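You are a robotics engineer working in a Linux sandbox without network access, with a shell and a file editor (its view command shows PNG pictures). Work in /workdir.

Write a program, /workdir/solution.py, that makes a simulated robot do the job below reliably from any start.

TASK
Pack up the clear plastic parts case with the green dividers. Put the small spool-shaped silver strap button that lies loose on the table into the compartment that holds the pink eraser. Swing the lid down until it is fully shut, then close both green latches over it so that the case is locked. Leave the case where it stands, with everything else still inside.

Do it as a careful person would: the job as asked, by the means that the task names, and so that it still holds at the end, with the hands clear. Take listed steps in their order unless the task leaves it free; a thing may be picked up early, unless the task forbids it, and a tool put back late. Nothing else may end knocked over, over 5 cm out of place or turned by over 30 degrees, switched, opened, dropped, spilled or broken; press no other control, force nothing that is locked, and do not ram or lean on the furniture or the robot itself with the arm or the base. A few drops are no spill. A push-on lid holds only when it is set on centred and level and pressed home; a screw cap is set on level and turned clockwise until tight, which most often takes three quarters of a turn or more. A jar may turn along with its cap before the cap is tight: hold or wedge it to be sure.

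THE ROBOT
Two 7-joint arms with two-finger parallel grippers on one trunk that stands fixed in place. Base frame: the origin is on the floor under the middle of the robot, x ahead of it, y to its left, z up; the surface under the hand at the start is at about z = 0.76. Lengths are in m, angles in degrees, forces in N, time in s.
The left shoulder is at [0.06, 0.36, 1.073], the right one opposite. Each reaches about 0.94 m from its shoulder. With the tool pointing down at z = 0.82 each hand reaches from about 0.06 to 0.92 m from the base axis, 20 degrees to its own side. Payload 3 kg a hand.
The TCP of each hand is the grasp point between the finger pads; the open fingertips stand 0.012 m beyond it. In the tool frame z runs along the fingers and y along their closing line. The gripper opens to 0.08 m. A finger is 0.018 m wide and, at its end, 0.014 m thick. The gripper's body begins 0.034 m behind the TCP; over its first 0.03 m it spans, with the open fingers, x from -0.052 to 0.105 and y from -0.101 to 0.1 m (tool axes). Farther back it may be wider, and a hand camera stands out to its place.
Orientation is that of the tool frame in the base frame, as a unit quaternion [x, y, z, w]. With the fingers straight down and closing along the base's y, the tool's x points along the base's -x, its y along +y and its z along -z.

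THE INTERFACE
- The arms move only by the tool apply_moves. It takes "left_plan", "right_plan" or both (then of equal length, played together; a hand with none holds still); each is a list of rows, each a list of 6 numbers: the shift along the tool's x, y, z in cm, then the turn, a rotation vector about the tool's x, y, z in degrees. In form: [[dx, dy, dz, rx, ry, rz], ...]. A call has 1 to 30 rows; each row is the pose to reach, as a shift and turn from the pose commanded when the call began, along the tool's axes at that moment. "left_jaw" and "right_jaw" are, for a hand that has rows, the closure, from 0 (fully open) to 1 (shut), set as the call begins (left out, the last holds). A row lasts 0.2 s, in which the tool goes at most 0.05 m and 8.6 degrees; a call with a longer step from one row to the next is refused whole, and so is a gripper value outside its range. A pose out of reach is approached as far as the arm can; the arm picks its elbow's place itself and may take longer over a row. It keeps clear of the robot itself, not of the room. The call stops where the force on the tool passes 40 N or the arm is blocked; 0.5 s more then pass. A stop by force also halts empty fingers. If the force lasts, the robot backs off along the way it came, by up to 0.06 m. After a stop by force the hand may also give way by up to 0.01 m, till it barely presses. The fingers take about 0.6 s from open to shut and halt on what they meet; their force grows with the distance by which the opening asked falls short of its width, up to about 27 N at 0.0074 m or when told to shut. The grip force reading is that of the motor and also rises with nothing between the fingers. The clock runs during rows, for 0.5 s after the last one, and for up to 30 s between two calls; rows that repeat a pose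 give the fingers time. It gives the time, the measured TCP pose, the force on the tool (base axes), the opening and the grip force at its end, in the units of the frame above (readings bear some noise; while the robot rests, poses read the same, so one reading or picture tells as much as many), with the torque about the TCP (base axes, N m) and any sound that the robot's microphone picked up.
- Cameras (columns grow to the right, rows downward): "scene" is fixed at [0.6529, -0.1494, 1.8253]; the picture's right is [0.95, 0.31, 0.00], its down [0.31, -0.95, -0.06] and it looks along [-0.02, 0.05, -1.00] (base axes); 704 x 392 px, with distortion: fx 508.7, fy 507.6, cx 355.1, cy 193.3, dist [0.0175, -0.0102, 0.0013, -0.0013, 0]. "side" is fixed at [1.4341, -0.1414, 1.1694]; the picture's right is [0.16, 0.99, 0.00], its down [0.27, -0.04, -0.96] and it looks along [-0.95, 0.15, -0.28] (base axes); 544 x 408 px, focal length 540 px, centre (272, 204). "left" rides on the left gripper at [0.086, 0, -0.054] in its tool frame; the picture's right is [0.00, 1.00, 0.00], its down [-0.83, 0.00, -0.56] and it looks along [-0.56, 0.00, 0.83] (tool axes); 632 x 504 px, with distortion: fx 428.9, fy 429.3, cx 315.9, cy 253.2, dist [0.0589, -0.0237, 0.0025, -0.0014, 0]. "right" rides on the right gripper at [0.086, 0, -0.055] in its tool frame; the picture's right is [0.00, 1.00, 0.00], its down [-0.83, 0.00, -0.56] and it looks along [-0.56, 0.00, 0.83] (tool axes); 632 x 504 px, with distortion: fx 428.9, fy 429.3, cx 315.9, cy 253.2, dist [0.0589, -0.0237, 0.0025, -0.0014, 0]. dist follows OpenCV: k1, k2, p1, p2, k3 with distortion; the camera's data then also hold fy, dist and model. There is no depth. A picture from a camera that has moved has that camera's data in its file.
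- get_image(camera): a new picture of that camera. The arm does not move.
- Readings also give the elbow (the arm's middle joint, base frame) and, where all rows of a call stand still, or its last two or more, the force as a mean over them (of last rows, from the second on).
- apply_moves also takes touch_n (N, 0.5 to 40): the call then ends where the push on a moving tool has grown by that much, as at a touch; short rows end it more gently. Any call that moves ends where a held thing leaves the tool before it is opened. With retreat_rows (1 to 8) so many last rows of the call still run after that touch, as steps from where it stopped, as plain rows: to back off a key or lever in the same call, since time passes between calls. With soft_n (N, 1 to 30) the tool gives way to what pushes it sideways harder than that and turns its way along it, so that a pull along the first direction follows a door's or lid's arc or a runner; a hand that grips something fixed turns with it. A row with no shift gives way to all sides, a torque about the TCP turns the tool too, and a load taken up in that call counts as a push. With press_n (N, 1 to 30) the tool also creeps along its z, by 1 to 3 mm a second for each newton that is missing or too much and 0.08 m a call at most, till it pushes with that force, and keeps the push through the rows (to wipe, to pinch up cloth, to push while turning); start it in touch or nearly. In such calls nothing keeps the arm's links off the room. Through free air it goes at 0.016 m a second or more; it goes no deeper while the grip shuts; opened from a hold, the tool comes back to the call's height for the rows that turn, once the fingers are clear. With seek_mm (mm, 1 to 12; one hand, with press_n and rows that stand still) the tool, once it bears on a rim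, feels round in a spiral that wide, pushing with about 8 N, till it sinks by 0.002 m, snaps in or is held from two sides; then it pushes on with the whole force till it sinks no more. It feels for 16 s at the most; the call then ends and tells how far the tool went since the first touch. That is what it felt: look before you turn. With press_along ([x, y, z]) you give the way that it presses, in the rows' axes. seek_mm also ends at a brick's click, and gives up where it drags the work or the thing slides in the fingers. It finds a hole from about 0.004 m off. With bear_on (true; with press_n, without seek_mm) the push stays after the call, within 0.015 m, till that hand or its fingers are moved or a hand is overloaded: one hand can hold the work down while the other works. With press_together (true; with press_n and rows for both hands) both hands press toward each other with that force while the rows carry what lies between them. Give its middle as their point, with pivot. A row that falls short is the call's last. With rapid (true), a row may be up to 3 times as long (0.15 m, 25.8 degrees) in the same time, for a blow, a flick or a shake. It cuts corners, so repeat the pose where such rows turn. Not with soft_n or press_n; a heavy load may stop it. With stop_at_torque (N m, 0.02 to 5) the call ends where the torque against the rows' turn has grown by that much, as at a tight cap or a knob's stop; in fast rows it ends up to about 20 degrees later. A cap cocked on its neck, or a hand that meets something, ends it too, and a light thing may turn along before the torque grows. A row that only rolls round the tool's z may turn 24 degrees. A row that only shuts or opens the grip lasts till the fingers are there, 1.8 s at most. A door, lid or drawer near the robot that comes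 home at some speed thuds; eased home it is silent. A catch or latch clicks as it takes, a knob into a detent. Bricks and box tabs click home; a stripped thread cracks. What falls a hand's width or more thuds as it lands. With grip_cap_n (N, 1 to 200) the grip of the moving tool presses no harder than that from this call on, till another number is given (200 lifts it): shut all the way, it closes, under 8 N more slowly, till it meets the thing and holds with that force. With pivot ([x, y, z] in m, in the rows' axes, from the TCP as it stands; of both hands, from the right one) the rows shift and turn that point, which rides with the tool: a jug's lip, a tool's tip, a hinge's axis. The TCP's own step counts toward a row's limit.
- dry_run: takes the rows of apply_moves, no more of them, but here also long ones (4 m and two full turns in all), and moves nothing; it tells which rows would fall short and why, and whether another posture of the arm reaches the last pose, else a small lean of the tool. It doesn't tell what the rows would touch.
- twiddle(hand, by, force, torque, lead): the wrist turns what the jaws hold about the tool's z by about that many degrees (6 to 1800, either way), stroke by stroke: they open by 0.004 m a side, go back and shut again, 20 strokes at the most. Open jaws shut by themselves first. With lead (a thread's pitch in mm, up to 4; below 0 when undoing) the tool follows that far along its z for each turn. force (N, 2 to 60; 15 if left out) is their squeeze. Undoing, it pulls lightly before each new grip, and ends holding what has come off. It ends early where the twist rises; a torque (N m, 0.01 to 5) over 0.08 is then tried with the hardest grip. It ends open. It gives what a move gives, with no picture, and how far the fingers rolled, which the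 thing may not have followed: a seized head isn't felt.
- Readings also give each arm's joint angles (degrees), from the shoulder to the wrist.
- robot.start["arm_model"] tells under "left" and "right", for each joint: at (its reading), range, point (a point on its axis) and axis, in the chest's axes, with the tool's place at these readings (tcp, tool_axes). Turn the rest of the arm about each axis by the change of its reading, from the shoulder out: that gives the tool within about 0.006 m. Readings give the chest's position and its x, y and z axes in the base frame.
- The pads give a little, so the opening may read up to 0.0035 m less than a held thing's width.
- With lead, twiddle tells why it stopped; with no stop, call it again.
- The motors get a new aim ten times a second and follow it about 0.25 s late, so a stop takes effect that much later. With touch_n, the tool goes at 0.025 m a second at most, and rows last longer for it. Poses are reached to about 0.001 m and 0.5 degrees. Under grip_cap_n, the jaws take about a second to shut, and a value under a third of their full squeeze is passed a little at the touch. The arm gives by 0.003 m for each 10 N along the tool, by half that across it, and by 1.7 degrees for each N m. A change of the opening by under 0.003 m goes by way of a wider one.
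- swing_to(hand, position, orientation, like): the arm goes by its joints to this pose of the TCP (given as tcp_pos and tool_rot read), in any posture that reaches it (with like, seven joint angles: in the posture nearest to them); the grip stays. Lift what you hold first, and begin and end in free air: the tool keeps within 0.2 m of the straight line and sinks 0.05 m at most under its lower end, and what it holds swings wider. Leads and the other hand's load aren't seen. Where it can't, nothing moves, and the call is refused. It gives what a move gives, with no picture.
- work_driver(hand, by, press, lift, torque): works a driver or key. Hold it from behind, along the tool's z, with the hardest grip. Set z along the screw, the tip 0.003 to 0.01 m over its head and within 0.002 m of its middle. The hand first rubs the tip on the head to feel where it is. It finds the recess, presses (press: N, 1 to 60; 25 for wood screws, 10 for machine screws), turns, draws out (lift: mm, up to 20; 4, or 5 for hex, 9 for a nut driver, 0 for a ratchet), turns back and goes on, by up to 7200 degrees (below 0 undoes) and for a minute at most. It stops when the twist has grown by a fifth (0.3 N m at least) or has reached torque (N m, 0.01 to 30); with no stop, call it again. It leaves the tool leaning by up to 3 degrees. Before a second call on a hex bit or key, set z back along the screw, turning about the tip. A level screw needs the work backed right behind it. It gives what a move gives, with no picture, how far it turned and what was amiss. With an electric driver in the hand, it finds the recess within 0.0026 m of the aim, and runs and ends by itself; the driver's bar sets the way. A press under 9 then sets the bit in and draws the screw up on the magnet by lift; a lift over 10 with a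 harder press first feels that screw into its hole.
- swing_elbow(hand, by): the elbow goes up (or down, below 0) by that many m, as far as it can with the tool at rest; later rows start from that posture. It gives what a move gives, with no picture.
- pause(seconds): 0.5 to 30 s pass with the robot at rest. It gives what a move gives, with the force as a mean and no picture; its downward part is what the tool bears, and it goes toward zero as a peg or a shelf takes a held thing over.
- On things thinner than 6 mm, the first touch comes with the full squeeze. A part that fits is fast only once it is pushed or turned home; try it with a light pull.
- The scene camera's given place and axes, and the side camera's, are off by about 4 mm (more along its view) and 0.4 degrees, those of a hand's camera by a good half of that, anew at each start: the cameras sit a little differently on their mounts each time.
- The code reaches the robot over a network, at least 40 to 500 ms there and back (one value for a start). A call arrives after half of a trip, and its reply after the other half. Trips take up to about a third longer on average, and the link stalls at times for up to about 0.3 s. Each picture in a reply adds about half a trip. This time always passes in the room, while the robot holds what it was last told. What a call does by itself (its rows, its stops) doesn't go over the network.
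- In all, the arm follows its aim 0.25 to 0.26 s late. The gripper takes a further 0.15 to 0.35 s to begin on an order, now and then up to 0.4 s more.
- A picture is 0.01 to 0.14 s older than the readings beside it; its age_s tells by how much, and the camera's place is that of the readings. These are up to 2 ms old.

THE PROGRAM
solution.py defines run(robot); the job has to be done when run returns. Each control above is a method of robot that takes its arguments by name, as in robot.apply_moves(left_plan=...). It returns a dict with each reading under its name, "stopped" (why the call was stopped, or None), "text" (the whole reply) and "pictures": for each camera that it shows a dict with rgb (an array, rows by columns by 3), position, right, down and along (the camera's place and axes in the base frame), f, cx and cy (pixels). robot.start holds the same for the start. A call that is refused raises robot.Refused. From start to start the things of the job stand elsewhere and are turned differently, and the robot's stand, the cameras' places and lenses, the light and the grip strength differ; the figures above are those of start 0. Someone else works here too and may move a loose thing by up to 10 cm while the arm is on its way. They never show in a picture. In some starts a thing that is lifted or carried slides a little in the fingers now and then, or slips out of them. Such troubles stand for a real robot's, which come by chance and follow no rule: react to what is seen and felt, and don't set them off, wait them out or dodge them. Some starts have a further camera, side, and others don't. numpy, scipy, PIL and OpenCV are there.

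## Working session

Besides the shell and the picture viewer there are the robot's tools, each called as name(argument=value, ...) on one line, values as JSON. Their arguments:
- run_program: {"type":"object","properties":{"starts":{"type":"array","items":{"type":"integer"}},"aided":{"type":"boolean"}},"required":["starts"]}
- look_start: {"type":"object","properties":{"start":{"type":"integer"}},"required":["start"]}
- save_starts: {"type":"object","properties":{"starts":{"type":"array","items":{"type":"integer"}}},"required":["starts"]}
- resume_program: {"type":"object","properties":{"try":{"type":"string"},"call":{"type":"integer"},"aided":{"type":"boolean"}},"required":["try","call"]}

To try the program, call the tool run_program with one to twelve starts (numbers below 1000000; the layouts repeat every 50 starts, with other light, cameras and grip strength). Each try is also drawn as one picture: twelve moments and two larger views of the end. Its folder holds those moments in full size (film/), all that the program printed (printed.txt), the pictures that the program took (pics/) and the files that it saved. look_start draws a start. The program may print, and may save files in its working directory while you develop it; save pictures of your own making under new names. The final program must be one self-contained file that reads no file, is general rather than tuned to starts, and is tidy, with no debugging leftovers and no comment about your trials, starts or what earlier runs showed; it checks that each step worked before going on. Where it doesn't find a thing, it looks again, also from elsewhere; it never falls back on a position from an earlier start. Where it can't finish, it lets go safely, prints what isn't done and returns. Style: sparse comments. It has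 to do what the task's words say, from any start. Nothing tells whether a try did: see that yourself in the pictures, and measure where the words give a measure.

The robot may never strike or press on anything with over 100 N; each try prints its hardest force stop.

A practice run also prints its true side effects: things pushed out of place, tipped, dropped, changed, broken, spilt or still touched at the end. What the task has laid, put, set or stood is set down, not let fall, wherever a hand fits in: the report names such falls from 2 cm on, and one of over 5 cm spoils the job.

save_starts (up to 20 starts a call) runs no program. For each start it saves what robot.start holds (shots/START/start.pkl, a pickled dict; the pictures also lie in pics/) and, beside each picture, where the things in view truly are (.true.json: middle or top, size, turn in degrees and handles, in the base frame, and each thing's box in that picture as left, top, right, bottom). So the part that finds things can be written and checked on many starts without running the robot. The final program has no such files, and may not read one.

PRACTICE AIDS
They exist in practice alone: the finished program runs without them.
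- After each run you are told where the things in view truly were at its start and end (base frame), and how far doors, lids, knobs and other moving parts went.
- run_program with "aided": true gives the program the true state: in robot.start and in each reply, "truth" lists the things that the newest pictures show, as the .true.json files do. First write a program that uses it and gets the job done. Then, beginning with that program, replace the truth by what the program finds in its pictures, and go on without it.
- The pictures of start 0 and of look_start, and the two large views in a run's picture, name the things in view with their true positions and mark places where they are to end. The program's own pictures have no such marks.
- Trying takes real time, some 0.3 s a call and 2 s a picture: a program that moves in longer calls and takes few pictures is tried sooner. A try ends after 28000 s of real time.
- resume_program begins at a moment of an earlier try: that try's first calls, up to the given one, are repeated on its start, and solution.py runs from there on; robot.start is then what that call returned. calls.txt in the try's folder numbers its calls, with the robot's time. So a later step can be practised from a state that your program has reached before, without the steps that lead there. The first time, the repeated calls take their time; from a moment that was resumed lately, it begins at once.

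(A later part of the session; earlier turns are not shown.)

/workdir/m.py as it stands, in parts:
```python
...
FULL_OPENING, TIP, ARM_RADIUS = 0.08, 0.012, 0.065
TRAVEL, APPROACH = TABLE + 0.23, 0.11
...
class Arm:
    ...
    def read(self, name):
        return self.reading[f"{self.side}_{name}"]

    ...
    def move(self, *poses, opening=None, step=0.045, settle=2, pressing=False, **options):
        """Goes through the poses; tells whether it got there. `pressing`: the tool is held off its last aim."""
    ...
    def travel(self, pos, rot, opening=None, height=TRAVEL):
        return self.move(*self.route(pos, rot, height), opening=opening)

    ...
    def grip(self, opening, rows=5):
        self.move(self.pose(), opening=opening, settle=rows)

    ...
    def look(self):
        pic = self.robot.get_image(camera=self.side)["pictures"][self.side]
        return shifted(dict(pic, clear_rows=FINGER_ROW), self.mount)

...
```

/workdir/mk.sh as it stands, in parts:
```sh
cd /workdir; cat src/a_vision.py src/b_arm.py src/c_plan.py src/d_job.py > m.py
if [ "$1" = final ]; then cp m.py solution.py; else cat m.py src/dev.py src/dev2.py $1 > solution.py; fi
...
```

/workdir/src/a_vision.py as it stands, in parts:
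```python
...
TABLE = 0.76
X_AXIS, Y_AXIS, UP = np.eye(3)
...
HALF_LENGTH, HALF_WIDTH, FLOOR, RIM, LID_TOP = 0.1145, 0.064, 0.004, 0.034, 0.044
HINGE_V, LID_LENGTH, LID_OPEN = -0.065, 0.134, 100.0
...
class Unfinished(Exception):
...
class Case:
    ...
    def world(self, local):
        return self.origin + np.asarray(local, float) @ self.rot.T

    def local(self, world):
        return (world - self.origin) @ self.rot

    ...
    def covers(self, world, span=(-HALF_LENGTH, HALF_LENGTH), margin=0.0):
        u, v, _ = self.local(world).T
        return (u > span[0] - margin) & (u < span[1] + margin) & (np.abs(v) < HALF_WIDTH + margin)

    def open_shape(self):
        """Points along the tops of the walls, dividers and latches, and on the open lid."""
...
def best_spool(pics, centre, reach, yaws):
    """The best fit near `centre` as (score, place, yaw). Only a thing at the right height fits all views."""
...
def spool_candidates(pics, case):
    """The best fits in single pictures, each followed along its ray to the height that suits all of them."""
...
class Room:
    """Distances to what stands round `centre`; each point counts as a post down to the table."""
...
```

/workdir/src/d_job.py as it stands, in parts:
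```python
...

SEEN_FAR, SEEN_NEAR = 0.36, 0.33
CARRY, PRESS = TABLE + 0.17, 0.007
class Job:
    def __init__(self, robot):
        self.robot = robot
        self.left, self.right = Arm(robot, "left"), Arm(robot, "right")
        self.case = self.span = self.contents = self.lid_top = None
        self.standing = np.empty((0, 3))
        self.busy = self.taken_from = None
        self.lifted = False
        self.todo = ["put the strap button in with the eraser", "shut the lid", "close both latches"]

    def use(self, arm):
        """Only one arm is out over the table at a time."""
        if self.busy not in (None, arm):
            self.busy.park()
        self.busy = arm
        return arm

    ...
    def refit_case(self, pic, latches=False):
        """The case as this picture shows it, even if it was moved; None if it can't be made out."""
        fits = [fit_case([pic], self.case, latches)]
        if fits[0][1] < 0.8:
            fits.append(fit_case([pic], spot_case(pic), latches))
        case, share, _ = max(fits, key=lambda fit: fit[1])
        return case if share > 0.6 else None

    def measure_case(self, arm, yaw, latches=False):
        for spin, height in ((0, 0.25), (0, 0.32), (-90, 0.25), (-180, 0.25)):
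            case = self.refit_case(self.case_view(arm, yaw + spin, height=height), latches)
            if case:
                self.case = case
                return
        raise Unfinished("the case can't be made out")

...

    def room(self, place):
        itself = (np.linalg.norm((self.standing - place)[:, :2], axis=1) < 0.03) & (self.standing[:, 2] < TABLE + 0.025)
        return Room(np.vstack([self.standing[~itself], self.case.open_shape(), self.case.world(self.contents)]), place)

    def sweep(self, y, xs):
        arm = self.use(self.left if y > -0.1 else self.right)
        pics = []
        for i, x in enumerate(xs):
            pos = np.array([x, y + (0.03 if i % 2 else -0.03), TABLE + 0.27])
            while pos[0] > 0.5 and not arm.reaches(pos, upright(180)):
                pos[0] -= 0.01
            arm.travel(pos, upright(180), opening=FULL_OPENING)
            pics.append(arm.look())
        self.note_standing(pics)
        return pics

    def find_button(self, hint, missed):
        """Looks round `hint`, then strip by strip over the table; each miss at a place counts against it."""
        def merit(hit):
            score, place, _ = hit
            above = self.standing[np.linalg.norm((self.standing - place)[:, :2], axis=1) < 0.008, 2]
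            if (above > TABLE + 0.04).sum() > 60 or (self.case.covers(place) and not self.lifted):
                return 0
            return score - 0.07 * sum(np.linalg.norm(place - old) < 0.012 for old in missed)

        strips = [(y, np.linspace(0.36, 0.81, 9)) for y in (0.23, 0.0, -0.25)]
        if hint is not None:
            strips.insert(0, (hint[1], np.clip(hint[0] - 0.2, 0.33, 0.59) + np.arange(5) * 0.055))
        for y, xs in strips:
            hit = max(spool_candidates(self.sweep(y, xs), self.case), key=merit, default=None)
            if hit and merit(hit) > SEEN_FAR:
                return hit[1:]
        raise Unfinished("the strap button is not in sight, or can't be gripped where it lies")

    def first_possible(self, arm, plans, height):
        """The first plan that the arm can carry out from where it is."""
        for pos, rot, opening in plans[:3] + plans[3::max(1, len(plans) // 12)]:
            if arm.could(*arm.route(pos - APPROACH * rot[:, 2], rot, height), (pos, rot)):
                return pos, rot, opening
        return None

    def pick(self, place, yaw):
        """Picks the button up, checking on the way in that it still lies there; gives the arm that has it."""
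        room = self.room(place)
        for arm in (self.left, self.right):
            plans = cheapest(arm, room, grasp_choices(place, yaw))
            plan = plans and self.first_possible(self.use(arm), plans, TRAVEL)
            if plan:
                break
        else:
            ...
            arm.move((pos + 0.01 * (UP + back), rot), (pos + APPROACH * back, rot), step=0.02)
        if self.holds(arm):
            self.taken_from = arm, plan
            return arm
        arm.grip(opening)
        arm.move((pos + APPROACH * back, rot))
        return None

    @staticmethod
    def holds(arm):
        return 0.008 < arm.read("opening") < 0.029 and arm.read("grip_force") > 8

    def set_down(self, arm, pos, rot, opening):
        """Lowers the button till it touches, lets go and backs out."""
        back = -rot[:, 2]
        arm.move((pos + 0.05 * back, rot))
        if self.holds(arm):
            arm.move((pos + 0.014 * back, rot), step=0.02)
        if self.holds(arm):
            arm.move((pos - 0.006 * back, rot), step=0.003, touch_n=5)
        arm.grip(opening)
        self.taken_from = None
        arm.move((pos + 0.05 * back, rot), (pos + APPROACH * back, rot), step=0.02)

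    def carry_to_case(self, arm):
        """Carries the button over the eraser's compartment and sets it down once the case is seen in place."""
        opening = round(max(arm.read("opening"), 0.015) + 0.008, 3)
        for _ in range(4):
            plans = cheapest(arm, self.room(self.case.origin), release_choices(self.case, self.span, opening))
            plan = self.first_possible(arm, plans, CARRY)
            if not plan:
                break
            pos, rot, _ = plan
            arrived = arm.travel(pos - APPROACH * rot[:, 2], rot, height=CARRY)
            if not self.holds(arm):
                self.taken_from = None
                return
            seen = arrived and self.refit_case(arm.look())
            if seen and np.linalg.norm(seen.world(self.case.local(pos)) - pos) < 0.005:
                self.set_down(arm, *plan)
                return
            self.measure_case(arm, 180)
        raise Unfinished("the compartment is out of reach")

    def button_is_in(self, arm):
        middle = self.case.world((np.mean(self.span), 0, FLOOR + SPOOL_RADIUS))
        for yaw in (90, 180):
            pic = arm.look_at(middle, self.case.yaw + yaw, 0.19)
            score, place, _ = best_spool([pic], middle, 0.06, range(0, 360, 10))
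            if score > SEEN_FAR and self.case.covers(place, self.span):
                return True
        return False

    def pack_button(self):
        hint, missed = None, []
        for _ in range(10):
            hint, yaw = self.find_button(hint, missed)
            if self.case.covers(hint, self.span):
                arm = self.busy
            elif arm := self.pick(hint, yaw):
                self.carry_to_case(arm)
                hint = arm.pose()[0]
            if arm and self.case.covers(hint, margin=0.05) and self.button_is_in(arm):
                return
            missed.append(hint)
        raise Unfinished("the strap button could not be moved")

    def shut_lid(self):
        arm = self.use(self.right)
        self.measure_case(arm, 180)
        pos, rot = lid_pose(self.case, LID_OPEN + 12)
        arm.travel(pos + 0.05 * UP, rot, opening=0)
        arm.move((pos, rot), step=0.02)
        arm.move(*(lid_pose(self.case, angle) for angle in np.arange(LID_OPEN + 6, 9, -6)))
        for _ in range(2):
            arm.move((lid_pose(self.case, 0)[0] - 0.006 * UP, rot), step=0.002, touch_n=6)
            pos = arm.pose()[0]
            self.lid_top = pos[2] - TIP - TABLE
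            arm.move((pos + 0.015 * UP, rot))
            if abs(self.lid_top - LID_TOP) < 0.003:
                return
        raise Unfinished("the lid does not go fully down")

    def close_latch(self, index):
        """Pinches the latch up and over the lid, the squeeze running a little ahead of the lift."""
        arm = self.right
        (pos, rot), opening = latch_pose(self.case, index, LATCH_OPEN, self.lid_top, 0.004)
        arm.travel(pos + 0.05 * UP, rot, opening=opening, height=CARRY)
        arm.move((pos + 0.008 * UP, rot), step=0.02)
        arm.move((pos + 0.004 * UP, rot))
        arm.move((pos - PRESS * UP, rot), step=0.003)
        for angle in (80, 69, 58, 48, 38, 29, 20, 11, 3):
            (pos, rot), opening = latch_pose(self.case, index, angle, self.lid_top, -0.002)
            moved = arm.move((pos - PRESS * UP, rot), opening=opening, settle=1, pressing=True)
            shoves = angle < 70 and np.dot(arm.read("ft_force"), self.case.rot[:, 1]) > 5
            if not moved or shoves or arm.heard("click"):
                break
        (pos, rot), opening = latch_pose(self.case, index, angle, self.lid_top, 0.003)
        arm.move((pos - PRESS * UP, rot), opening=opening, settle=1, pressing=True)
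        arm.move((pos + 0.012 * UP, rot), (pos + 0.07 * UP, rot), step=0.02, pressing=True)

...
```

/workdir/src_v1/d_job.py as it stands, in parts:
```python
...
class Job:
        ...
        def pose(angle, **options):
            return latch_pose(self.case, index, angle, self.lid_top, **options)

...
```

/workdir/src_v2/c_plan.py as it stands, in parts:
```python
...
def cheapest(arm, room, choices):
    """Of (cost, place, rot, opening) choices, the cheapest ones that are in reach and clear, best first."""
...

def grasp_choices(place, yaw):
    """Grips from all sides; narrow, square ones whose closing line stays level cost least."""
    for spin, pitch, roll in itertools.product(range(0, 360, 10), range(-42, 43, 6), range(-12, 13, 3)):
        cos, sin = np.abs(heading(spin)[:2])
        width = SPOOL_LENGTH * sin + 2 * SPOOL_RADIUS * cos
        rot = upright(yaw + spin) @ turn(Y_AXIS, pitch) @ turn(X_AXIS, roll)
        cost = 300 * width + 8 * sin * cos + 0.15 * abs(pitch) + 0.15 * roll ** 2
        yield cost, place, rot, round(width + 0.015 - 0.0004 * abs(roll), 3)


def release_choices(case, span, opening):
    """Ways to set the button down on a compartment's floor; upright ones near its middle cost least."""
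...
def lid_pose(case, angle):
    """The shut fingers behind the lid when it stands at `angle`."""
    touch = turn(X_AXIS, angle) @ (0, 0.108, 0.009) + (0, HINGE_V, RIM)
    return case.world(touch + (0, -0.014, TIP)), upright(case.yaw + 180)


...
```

View /workdir/crop.png

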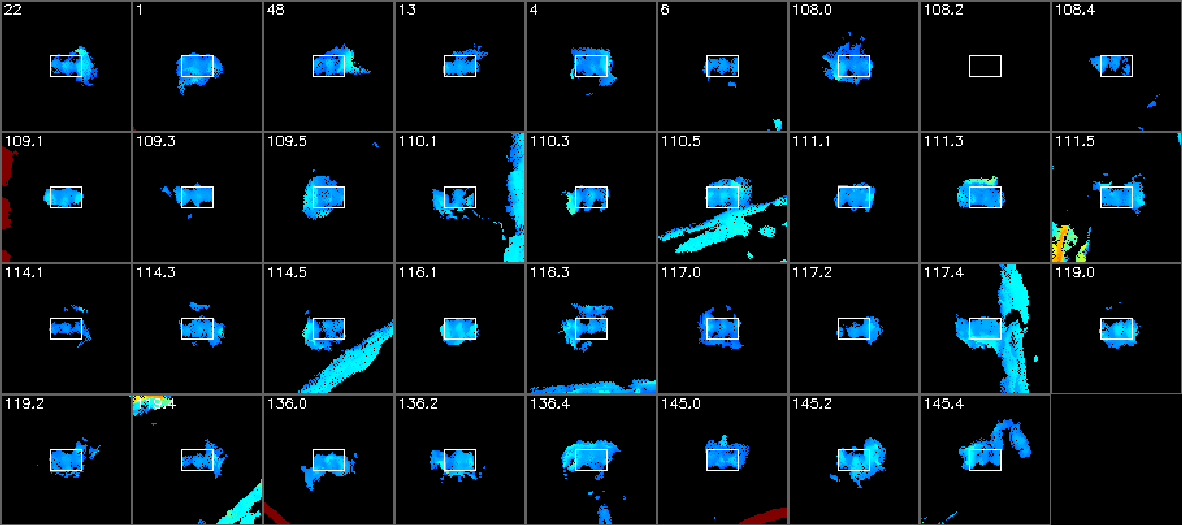

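```bash
cd /workdir; python - <<'E'
p='src/d_job.py'; s=open(p).read()
def sub(a,b,new):
    global s
    i=s.index(a); j=s.index(b,i); s=s[:i]+new+s[j:]
s=s.replace("SEEN_FAR, SEEN_NEAR = 0.36, 0.33","SEEN, FAINT = 0.28, 0.16")
s=s.replace("""        self.lifted = False
""","""        self.lifted, self.failed_grips = False, []
""")
sub("    def room(self, place):","    def sweep(",'''    def room(self, place):
        """What is in the hand's way round the button at `place`, less the button and what it lies on."""
        near = np.linalg.norm((self.standing - place)[:, :2], axis=1) < 0.03
        others = self.standing[self.standing[:, 2] > place[2] + np.where(near, 0.018, 0.001)]
        return Room(np.vstack([others, self.case.open_shape(), self.case.world(self.contents)]), place)

''')
sub("    def find_button(","    def first_possible(",'''    def find_button(self, hint, missed):
        """Looks round `hint`, then strip by strip over the table; each miss at a place counts against it."""
        strips = [(y, np.linspace(0.36, 0.81, 9)) for y in (0.23, 0.0, -0.25, 0.12, 0.3, -0.12)]
        if hint is not None:
            strips.insert(0, (np.clip(hint[1], -0.3, 0.3), np.clip(hint[0] - 0.2, 0.33, 0.59) + np.arange(5) * 0.055))
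        best = 0, hint, 0
        for y, xs in strips:
            for score, place, yaw in spool_candidates(self.sweep(y, xs), self.case):
                score -= 0.03 * sum(np.linalg.norm(place - old) < 0.012 for old in missed)
                if score > best[0] and (self.lifted or not self.case.covers(place)):
                    best = score, place, yaw
            if best[0] > SEEN:
                break
        return best

''')
sub("    def pick(self","    @staticmethod",'''    def plan_grip(self, place, yaw):
        """The arm and the plan for the best grip; grips like one that failed here come last."""
        room = self.room(place)
        failed = [closing for old, closing in self.failed_grips if np.linalg.norm(old - place) < 0.02]
        choices = [(cost + 25 * sum(abs(rot[:, 1] @ closing) > 0.9 for closing in failed), place, rot, opening)
                   for cost, rot, opening in grasp_choices(yaw)]
        for arm in (self.left, self.right):
            plans = cheapest(arm, room, choices)
            plan = plans and self.first_possible(self.use(arm), plans, TRAVEL)
            if plan:
                return arm, plan
        return None, None

    def pick(self, place, yaw):
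        """Picks the button up, checking on the way in that it still lies there; gives the arm that has it."""
        arm, plan = self.plan_grip(place, yaw)
        if not arm:
            return None
        pos, rot, opening = plan
        back = -rot[:, 2]
        self.failed_grips.append((place, rot[:, 1]))
        if not arm.travel(pos + APPROACH * back, rot, opening=opening):
            return None
        score, seen, seen_yaw = best_spool([arm.look()], place, 0.015, range(0, 360, 10))
        if score < SEEN or np.linalg.norm(seen - place) > 0.008 or abs((seen_yaw - yaw + 90) % 180 - 90) > 25:
            return None
        pos = pos + (seen - place) / 2
        if (arm.move((pos + 0.03 * back, rot), step=0.025) and arm.move((pos + 0.025 * back, rot))
                and arm.move((pos + 0.004 * back, rot), step=0.004, touch_n=8)):
            arm.move((pos, rot))
            arm.grip(0)
        if self.holds(arm):
            self.lifted = True
            arm.move((pos + 0.01 * (UP + back), rot), (pos + APPROACH * back, rot), step=0.02)
        if self.holds(arm):
            self.failed_grips.clear()
            self.taken_from = arm, plan
            return arm
        arm.grip(opening)
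        arm.move((pos + APPROACH * back, rot))
        return None

''')
sub("    def set_down(","    def button_is_in(",'''    def set_down(self, arm, pos, rot, opening):
        """Lowers the button till it touches, lets go and backs out; tells whether it was held all the way."""
        back = -rot[:, 2]
        arm.move((pos + 0.05 * back, rot))
        if self.holds(arm):
            arm.move((pos + 0.018 * back, rot), step=0.02)
        held = self.holds(arm)
        if held:
            arm.move((pos - 0.006 * back, rot), step=0.003, touch_n=5)
        arm.grip(opening)
        self.taken_from = None
        arm.move((arm.pose()[0] + 0.04 * back, rot), (pos + APPROACH * back, rot), step=0.02)
        return held

    def carry_to_case(self, arm):
        """Carries the button over the eraser's compartment and sets it down once the case is seen in place."""
        opening = round(max(arm.read("opening"), 0.015) + 0.008, 3)
        for _ in range(4):
            plans = cheapest(arm, self.room(self.case.origin), release_choices(self.case, self.span, opening))
            plan = self.first_possible(arm, plans, CARRY)
            if not plan:
                break
            pos, rot, _ = plan
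            arrived = arm.travel(pos - APPROACH * rot[:, 2], rot, height=CARRY)
            if not arrived:
                arm.grip(0)
            if not self.holds(arm):
                self.taken_from = None
                return False
            seen = arrived and self.refit_case(arm.look())
            if seen and np.linalg.norm(seen.world(self.case.local(pos)) - pos) < 0.005:
                return self.set_down(arm, *plan)
            self.measure_case(arm, 180)
        raise Unfinished("the compartment is out of reach")

''')
s=s.replace("if score > SEEN_FAR and self.case.covers(place, self.span):","if score > SEEN and self.case.covers(place, self.span):")
sub("    def pack_button(","    def close_latch(",'''    def pack_button(self):
        place, missed, placed = None, [], False
        for _ in range(10):
            score, place, yaw = self.find_button(place, missed)
            inside = score > SEEN and self.case.covers(place, self.span)
            if placed and (inside or score < SEEN):
                return
            if score < FAINT:
                raise Unfinished("the strap button is not in sight")
            arm = self.pick(place, yaw)
            if not arm:
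                if inside:
                    return
                missed.append(place)
                continue
            placed = self.carry_to_case(arm)
            place = arm.pose()[0]
            if placed and self.button_is_in(arm):
                return
        raise Unfinished("the strap button could not be moved")

    def swing_lid(self, arm):
        """Pushes the lid over from behind and presses it down; tells whether its top is as low as a shut lid's."""
        pos, rot = lid_pose(self.case, LID_OPEN + 12)
        arc = [lid_pose(self.case, angle) for angle in np.arange(LID_OPEN + 6, 9, -6)]
        if not (arm.travel(pos + 0.05 * UP, rot, opening=0) and arm.move((pos, rot), step=0.02) and arm.move(*arc)):
            return False
        for _ in range(2):
            arm.move((lid_pose(self.case, 0)[0] - 0.006 * UP, rot), step=0.002, touch_n=6)
            pos = arm.pose()[0]
            self.lid_top = pos[2] - TIP - TABLE
            arm.move((pos + 0.015 * UP, rot))
            if abs(self.lid_top - LID_TOP) < 0.003:
                return True
        return False

    def shut_lid(self):
        for _ in range(3):
            self.measure_case(self.use(self.right), 180)
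            if self.swing_lid(self.right):
                return
        raise Unfinished("the lid does not go fully down")

''')
s=s.replace("""        arm.travel(pos + 0.05 * UP, rot, opening=opening, height=CARRY)
        arm.move((pos + 0.008 * UP, rot), step=0.02)
""","""        if not (arm.travel(pos + 0.05 * UP, rot, opening=opening, height=CARRY)
                and arm.move((pos + 0.008 * UP, rot), step=0.005, touch_n=10)):
            return
""")
open(p,'w').write(s)
p='src/c_plan.py'; s=open(p).read()
s=s.replace("def grasp_choices(place, yaw):","def grasp_choices(yaw):").replace("        yield cost, place, rot, round(width","        yield cost, rot, round(width")
open(p,'w').write(s)
E
sh mk.sh
```

```text
(no output)
```

run_program(starts=[208], aided=true)

```text
start 208: the program ran to its end; ended at 195 s after 98 calls; force stops 0; side effects: none; picture: runs/024_start208/film.png
truly, at the start (base frame, m): strap button middle [0.633, 0.162, 0.768], turned 165.0 degrees; parts case middle [0.61, -0.266, 0.777], turned 176.0 degrees; parts case lid middle [0.605, -0.349, 0.857], turned to 100.0 degrees (shut 0.0, open 115.0); green latch middle [0.694, -0.181, 0.776], turned to 80.0 degrees (shut 0.0, open 80.0); green latch middle [0.531, -0.171, 0.776], turned to 80.0 degrees (shut 0.0, open 80.0); high e string tuning key middle [0.495, -0.371, 0.828], turned to -0.0 degrees (shut 0.0, open 360.0); low e string tuning key middle [0.488, -0.482, 0.828], turned to 0.0 degrees (shut 0.0, open 360.0); b string tuning key middle [0.458, -0.369, 0.82], turned to -0.0 degrees (shut 0.0, open 360.0); neck rest middle [0.586, -0.433, 0.808], turned 176.0 degrees; clip-on tuner middle [0.382, -0.415, 0.825], turned 176.0 degrees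; g string tuning key middle [0.421, -0.366, 0.811], turned to -0.0 degrees (shut 0.0, open 360.0); d string tuning key middle [0.414, -0.477, 0.811], turned to 0.0 degrees (shut 0.0, open 360.0); spray cap middle [0.476, -0.101, 0.876], turned 180.0 degrees; spray button middle [0.476, -0.101, 0.877], slid to -0.0 (shut 0.0, open 0.004); bone nut middle [0.54, -0.291, 0.767], turned -172.0 degrees; bone saddle middle [0.63, -0.295, 0.765], turned 178.0 degrees
truly, at the end (base frame, m): strap button middle [0.551, -0.256, 0.771], turned -3.0 degrees; parts case middle [0.609, -0.264, 0.777], turned 176.0 degrees; parts case lid middle [0.609, -0.263, 0.801], turned to -0.0 degrees (shut 0.0, open 115.0); green latch middle [0.691, -0.204, 0.793], turned to -0.0 degrees (shut 0.0, open 80.0); green latch middle [0.528, -0.194, 0.793], turned to -0.0 degrees (shut 0.0, open 80.0); tuner power key middle [0.379, -0.399, 0.843], slid to -0.0 (shut 0.0, open 0.002); spare neck tuning key middle [0.433, 0.391, 0.843], turned to -0.0 degrees (shut 0.0, open 360.0); clip-on tuner middle [0.382, -0.415, 0.825], turned 176.0 degrees; spare neck tuning key middle [0.398, 0.378, 0.837], turned to -0.0 degrees (shut 0.0, open 360.0); spare neck tuning key middle [0.363, 0.366, 0.831], turned to -0.0 degrees (shut 0.0, open 360.0); high e string tuning key middle [0.495, -0.371, 0.828], turned to -0.0 degrees (shut 0.0, open 360.0); low e string tuning key middle [0.488, -0.482, 0.828], turned to 0.0 degrees (shut 0.0, open 360.0); b string tuning key middle [0.458, -0.369, 0.82], turned to -0.0 degrees (shut 0.0, open 360.0); a string tuning key middle [0.451, -0.479, 0.82], turned to 0.0 degrees (shut 0.0, open 360.0); g string tuning key middle [0.421, -0.366, 0.811], turned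 to -0.0 degrees (shut 0.0, open 360.0); d string tuning key middle [0.414, -0.477, 0.811], turned to 0.0 degrees (shut 0.0, open 360.0)
truly, parts that move: parts case lid turns from 0 (shut) to 115 (open) degrees: 100 at the start, -0 to 100 on the way, -0 at the end; green latch turns from 0 (shut) to 80 (open) degrees: 80 at the start, 80 to 80 on the way, 80 at the end; green latch turns from 0 (shut) to 80 (open) degrees: 80 at the start, 80 to 80 on the way, 80 at the end; high e string tuning key turns from 0 (shut) to 360 (open) degrees: -0 at the start, -0 to -0 on the way, -0 at the end; low e string tuning key turns from 0 (shut) to 360 (open) degrees: 0 at the start, 0 to 0 on the way, 0 at the end; b string tuning key turns from 0 (shut) to 360 (open) degrees: -0 at the start, -0 to -0 on the way, -0 at the end; g string tuning key turns from 0 (shut) to 360 (open) degrees: -0 at the start, -0 to -0 on the way, -0 at the end; d string tuning key turns from 0 (shut) to 360 (open) degrees: 0 at the start, 0 to 0 on the way, 0 at the end
```

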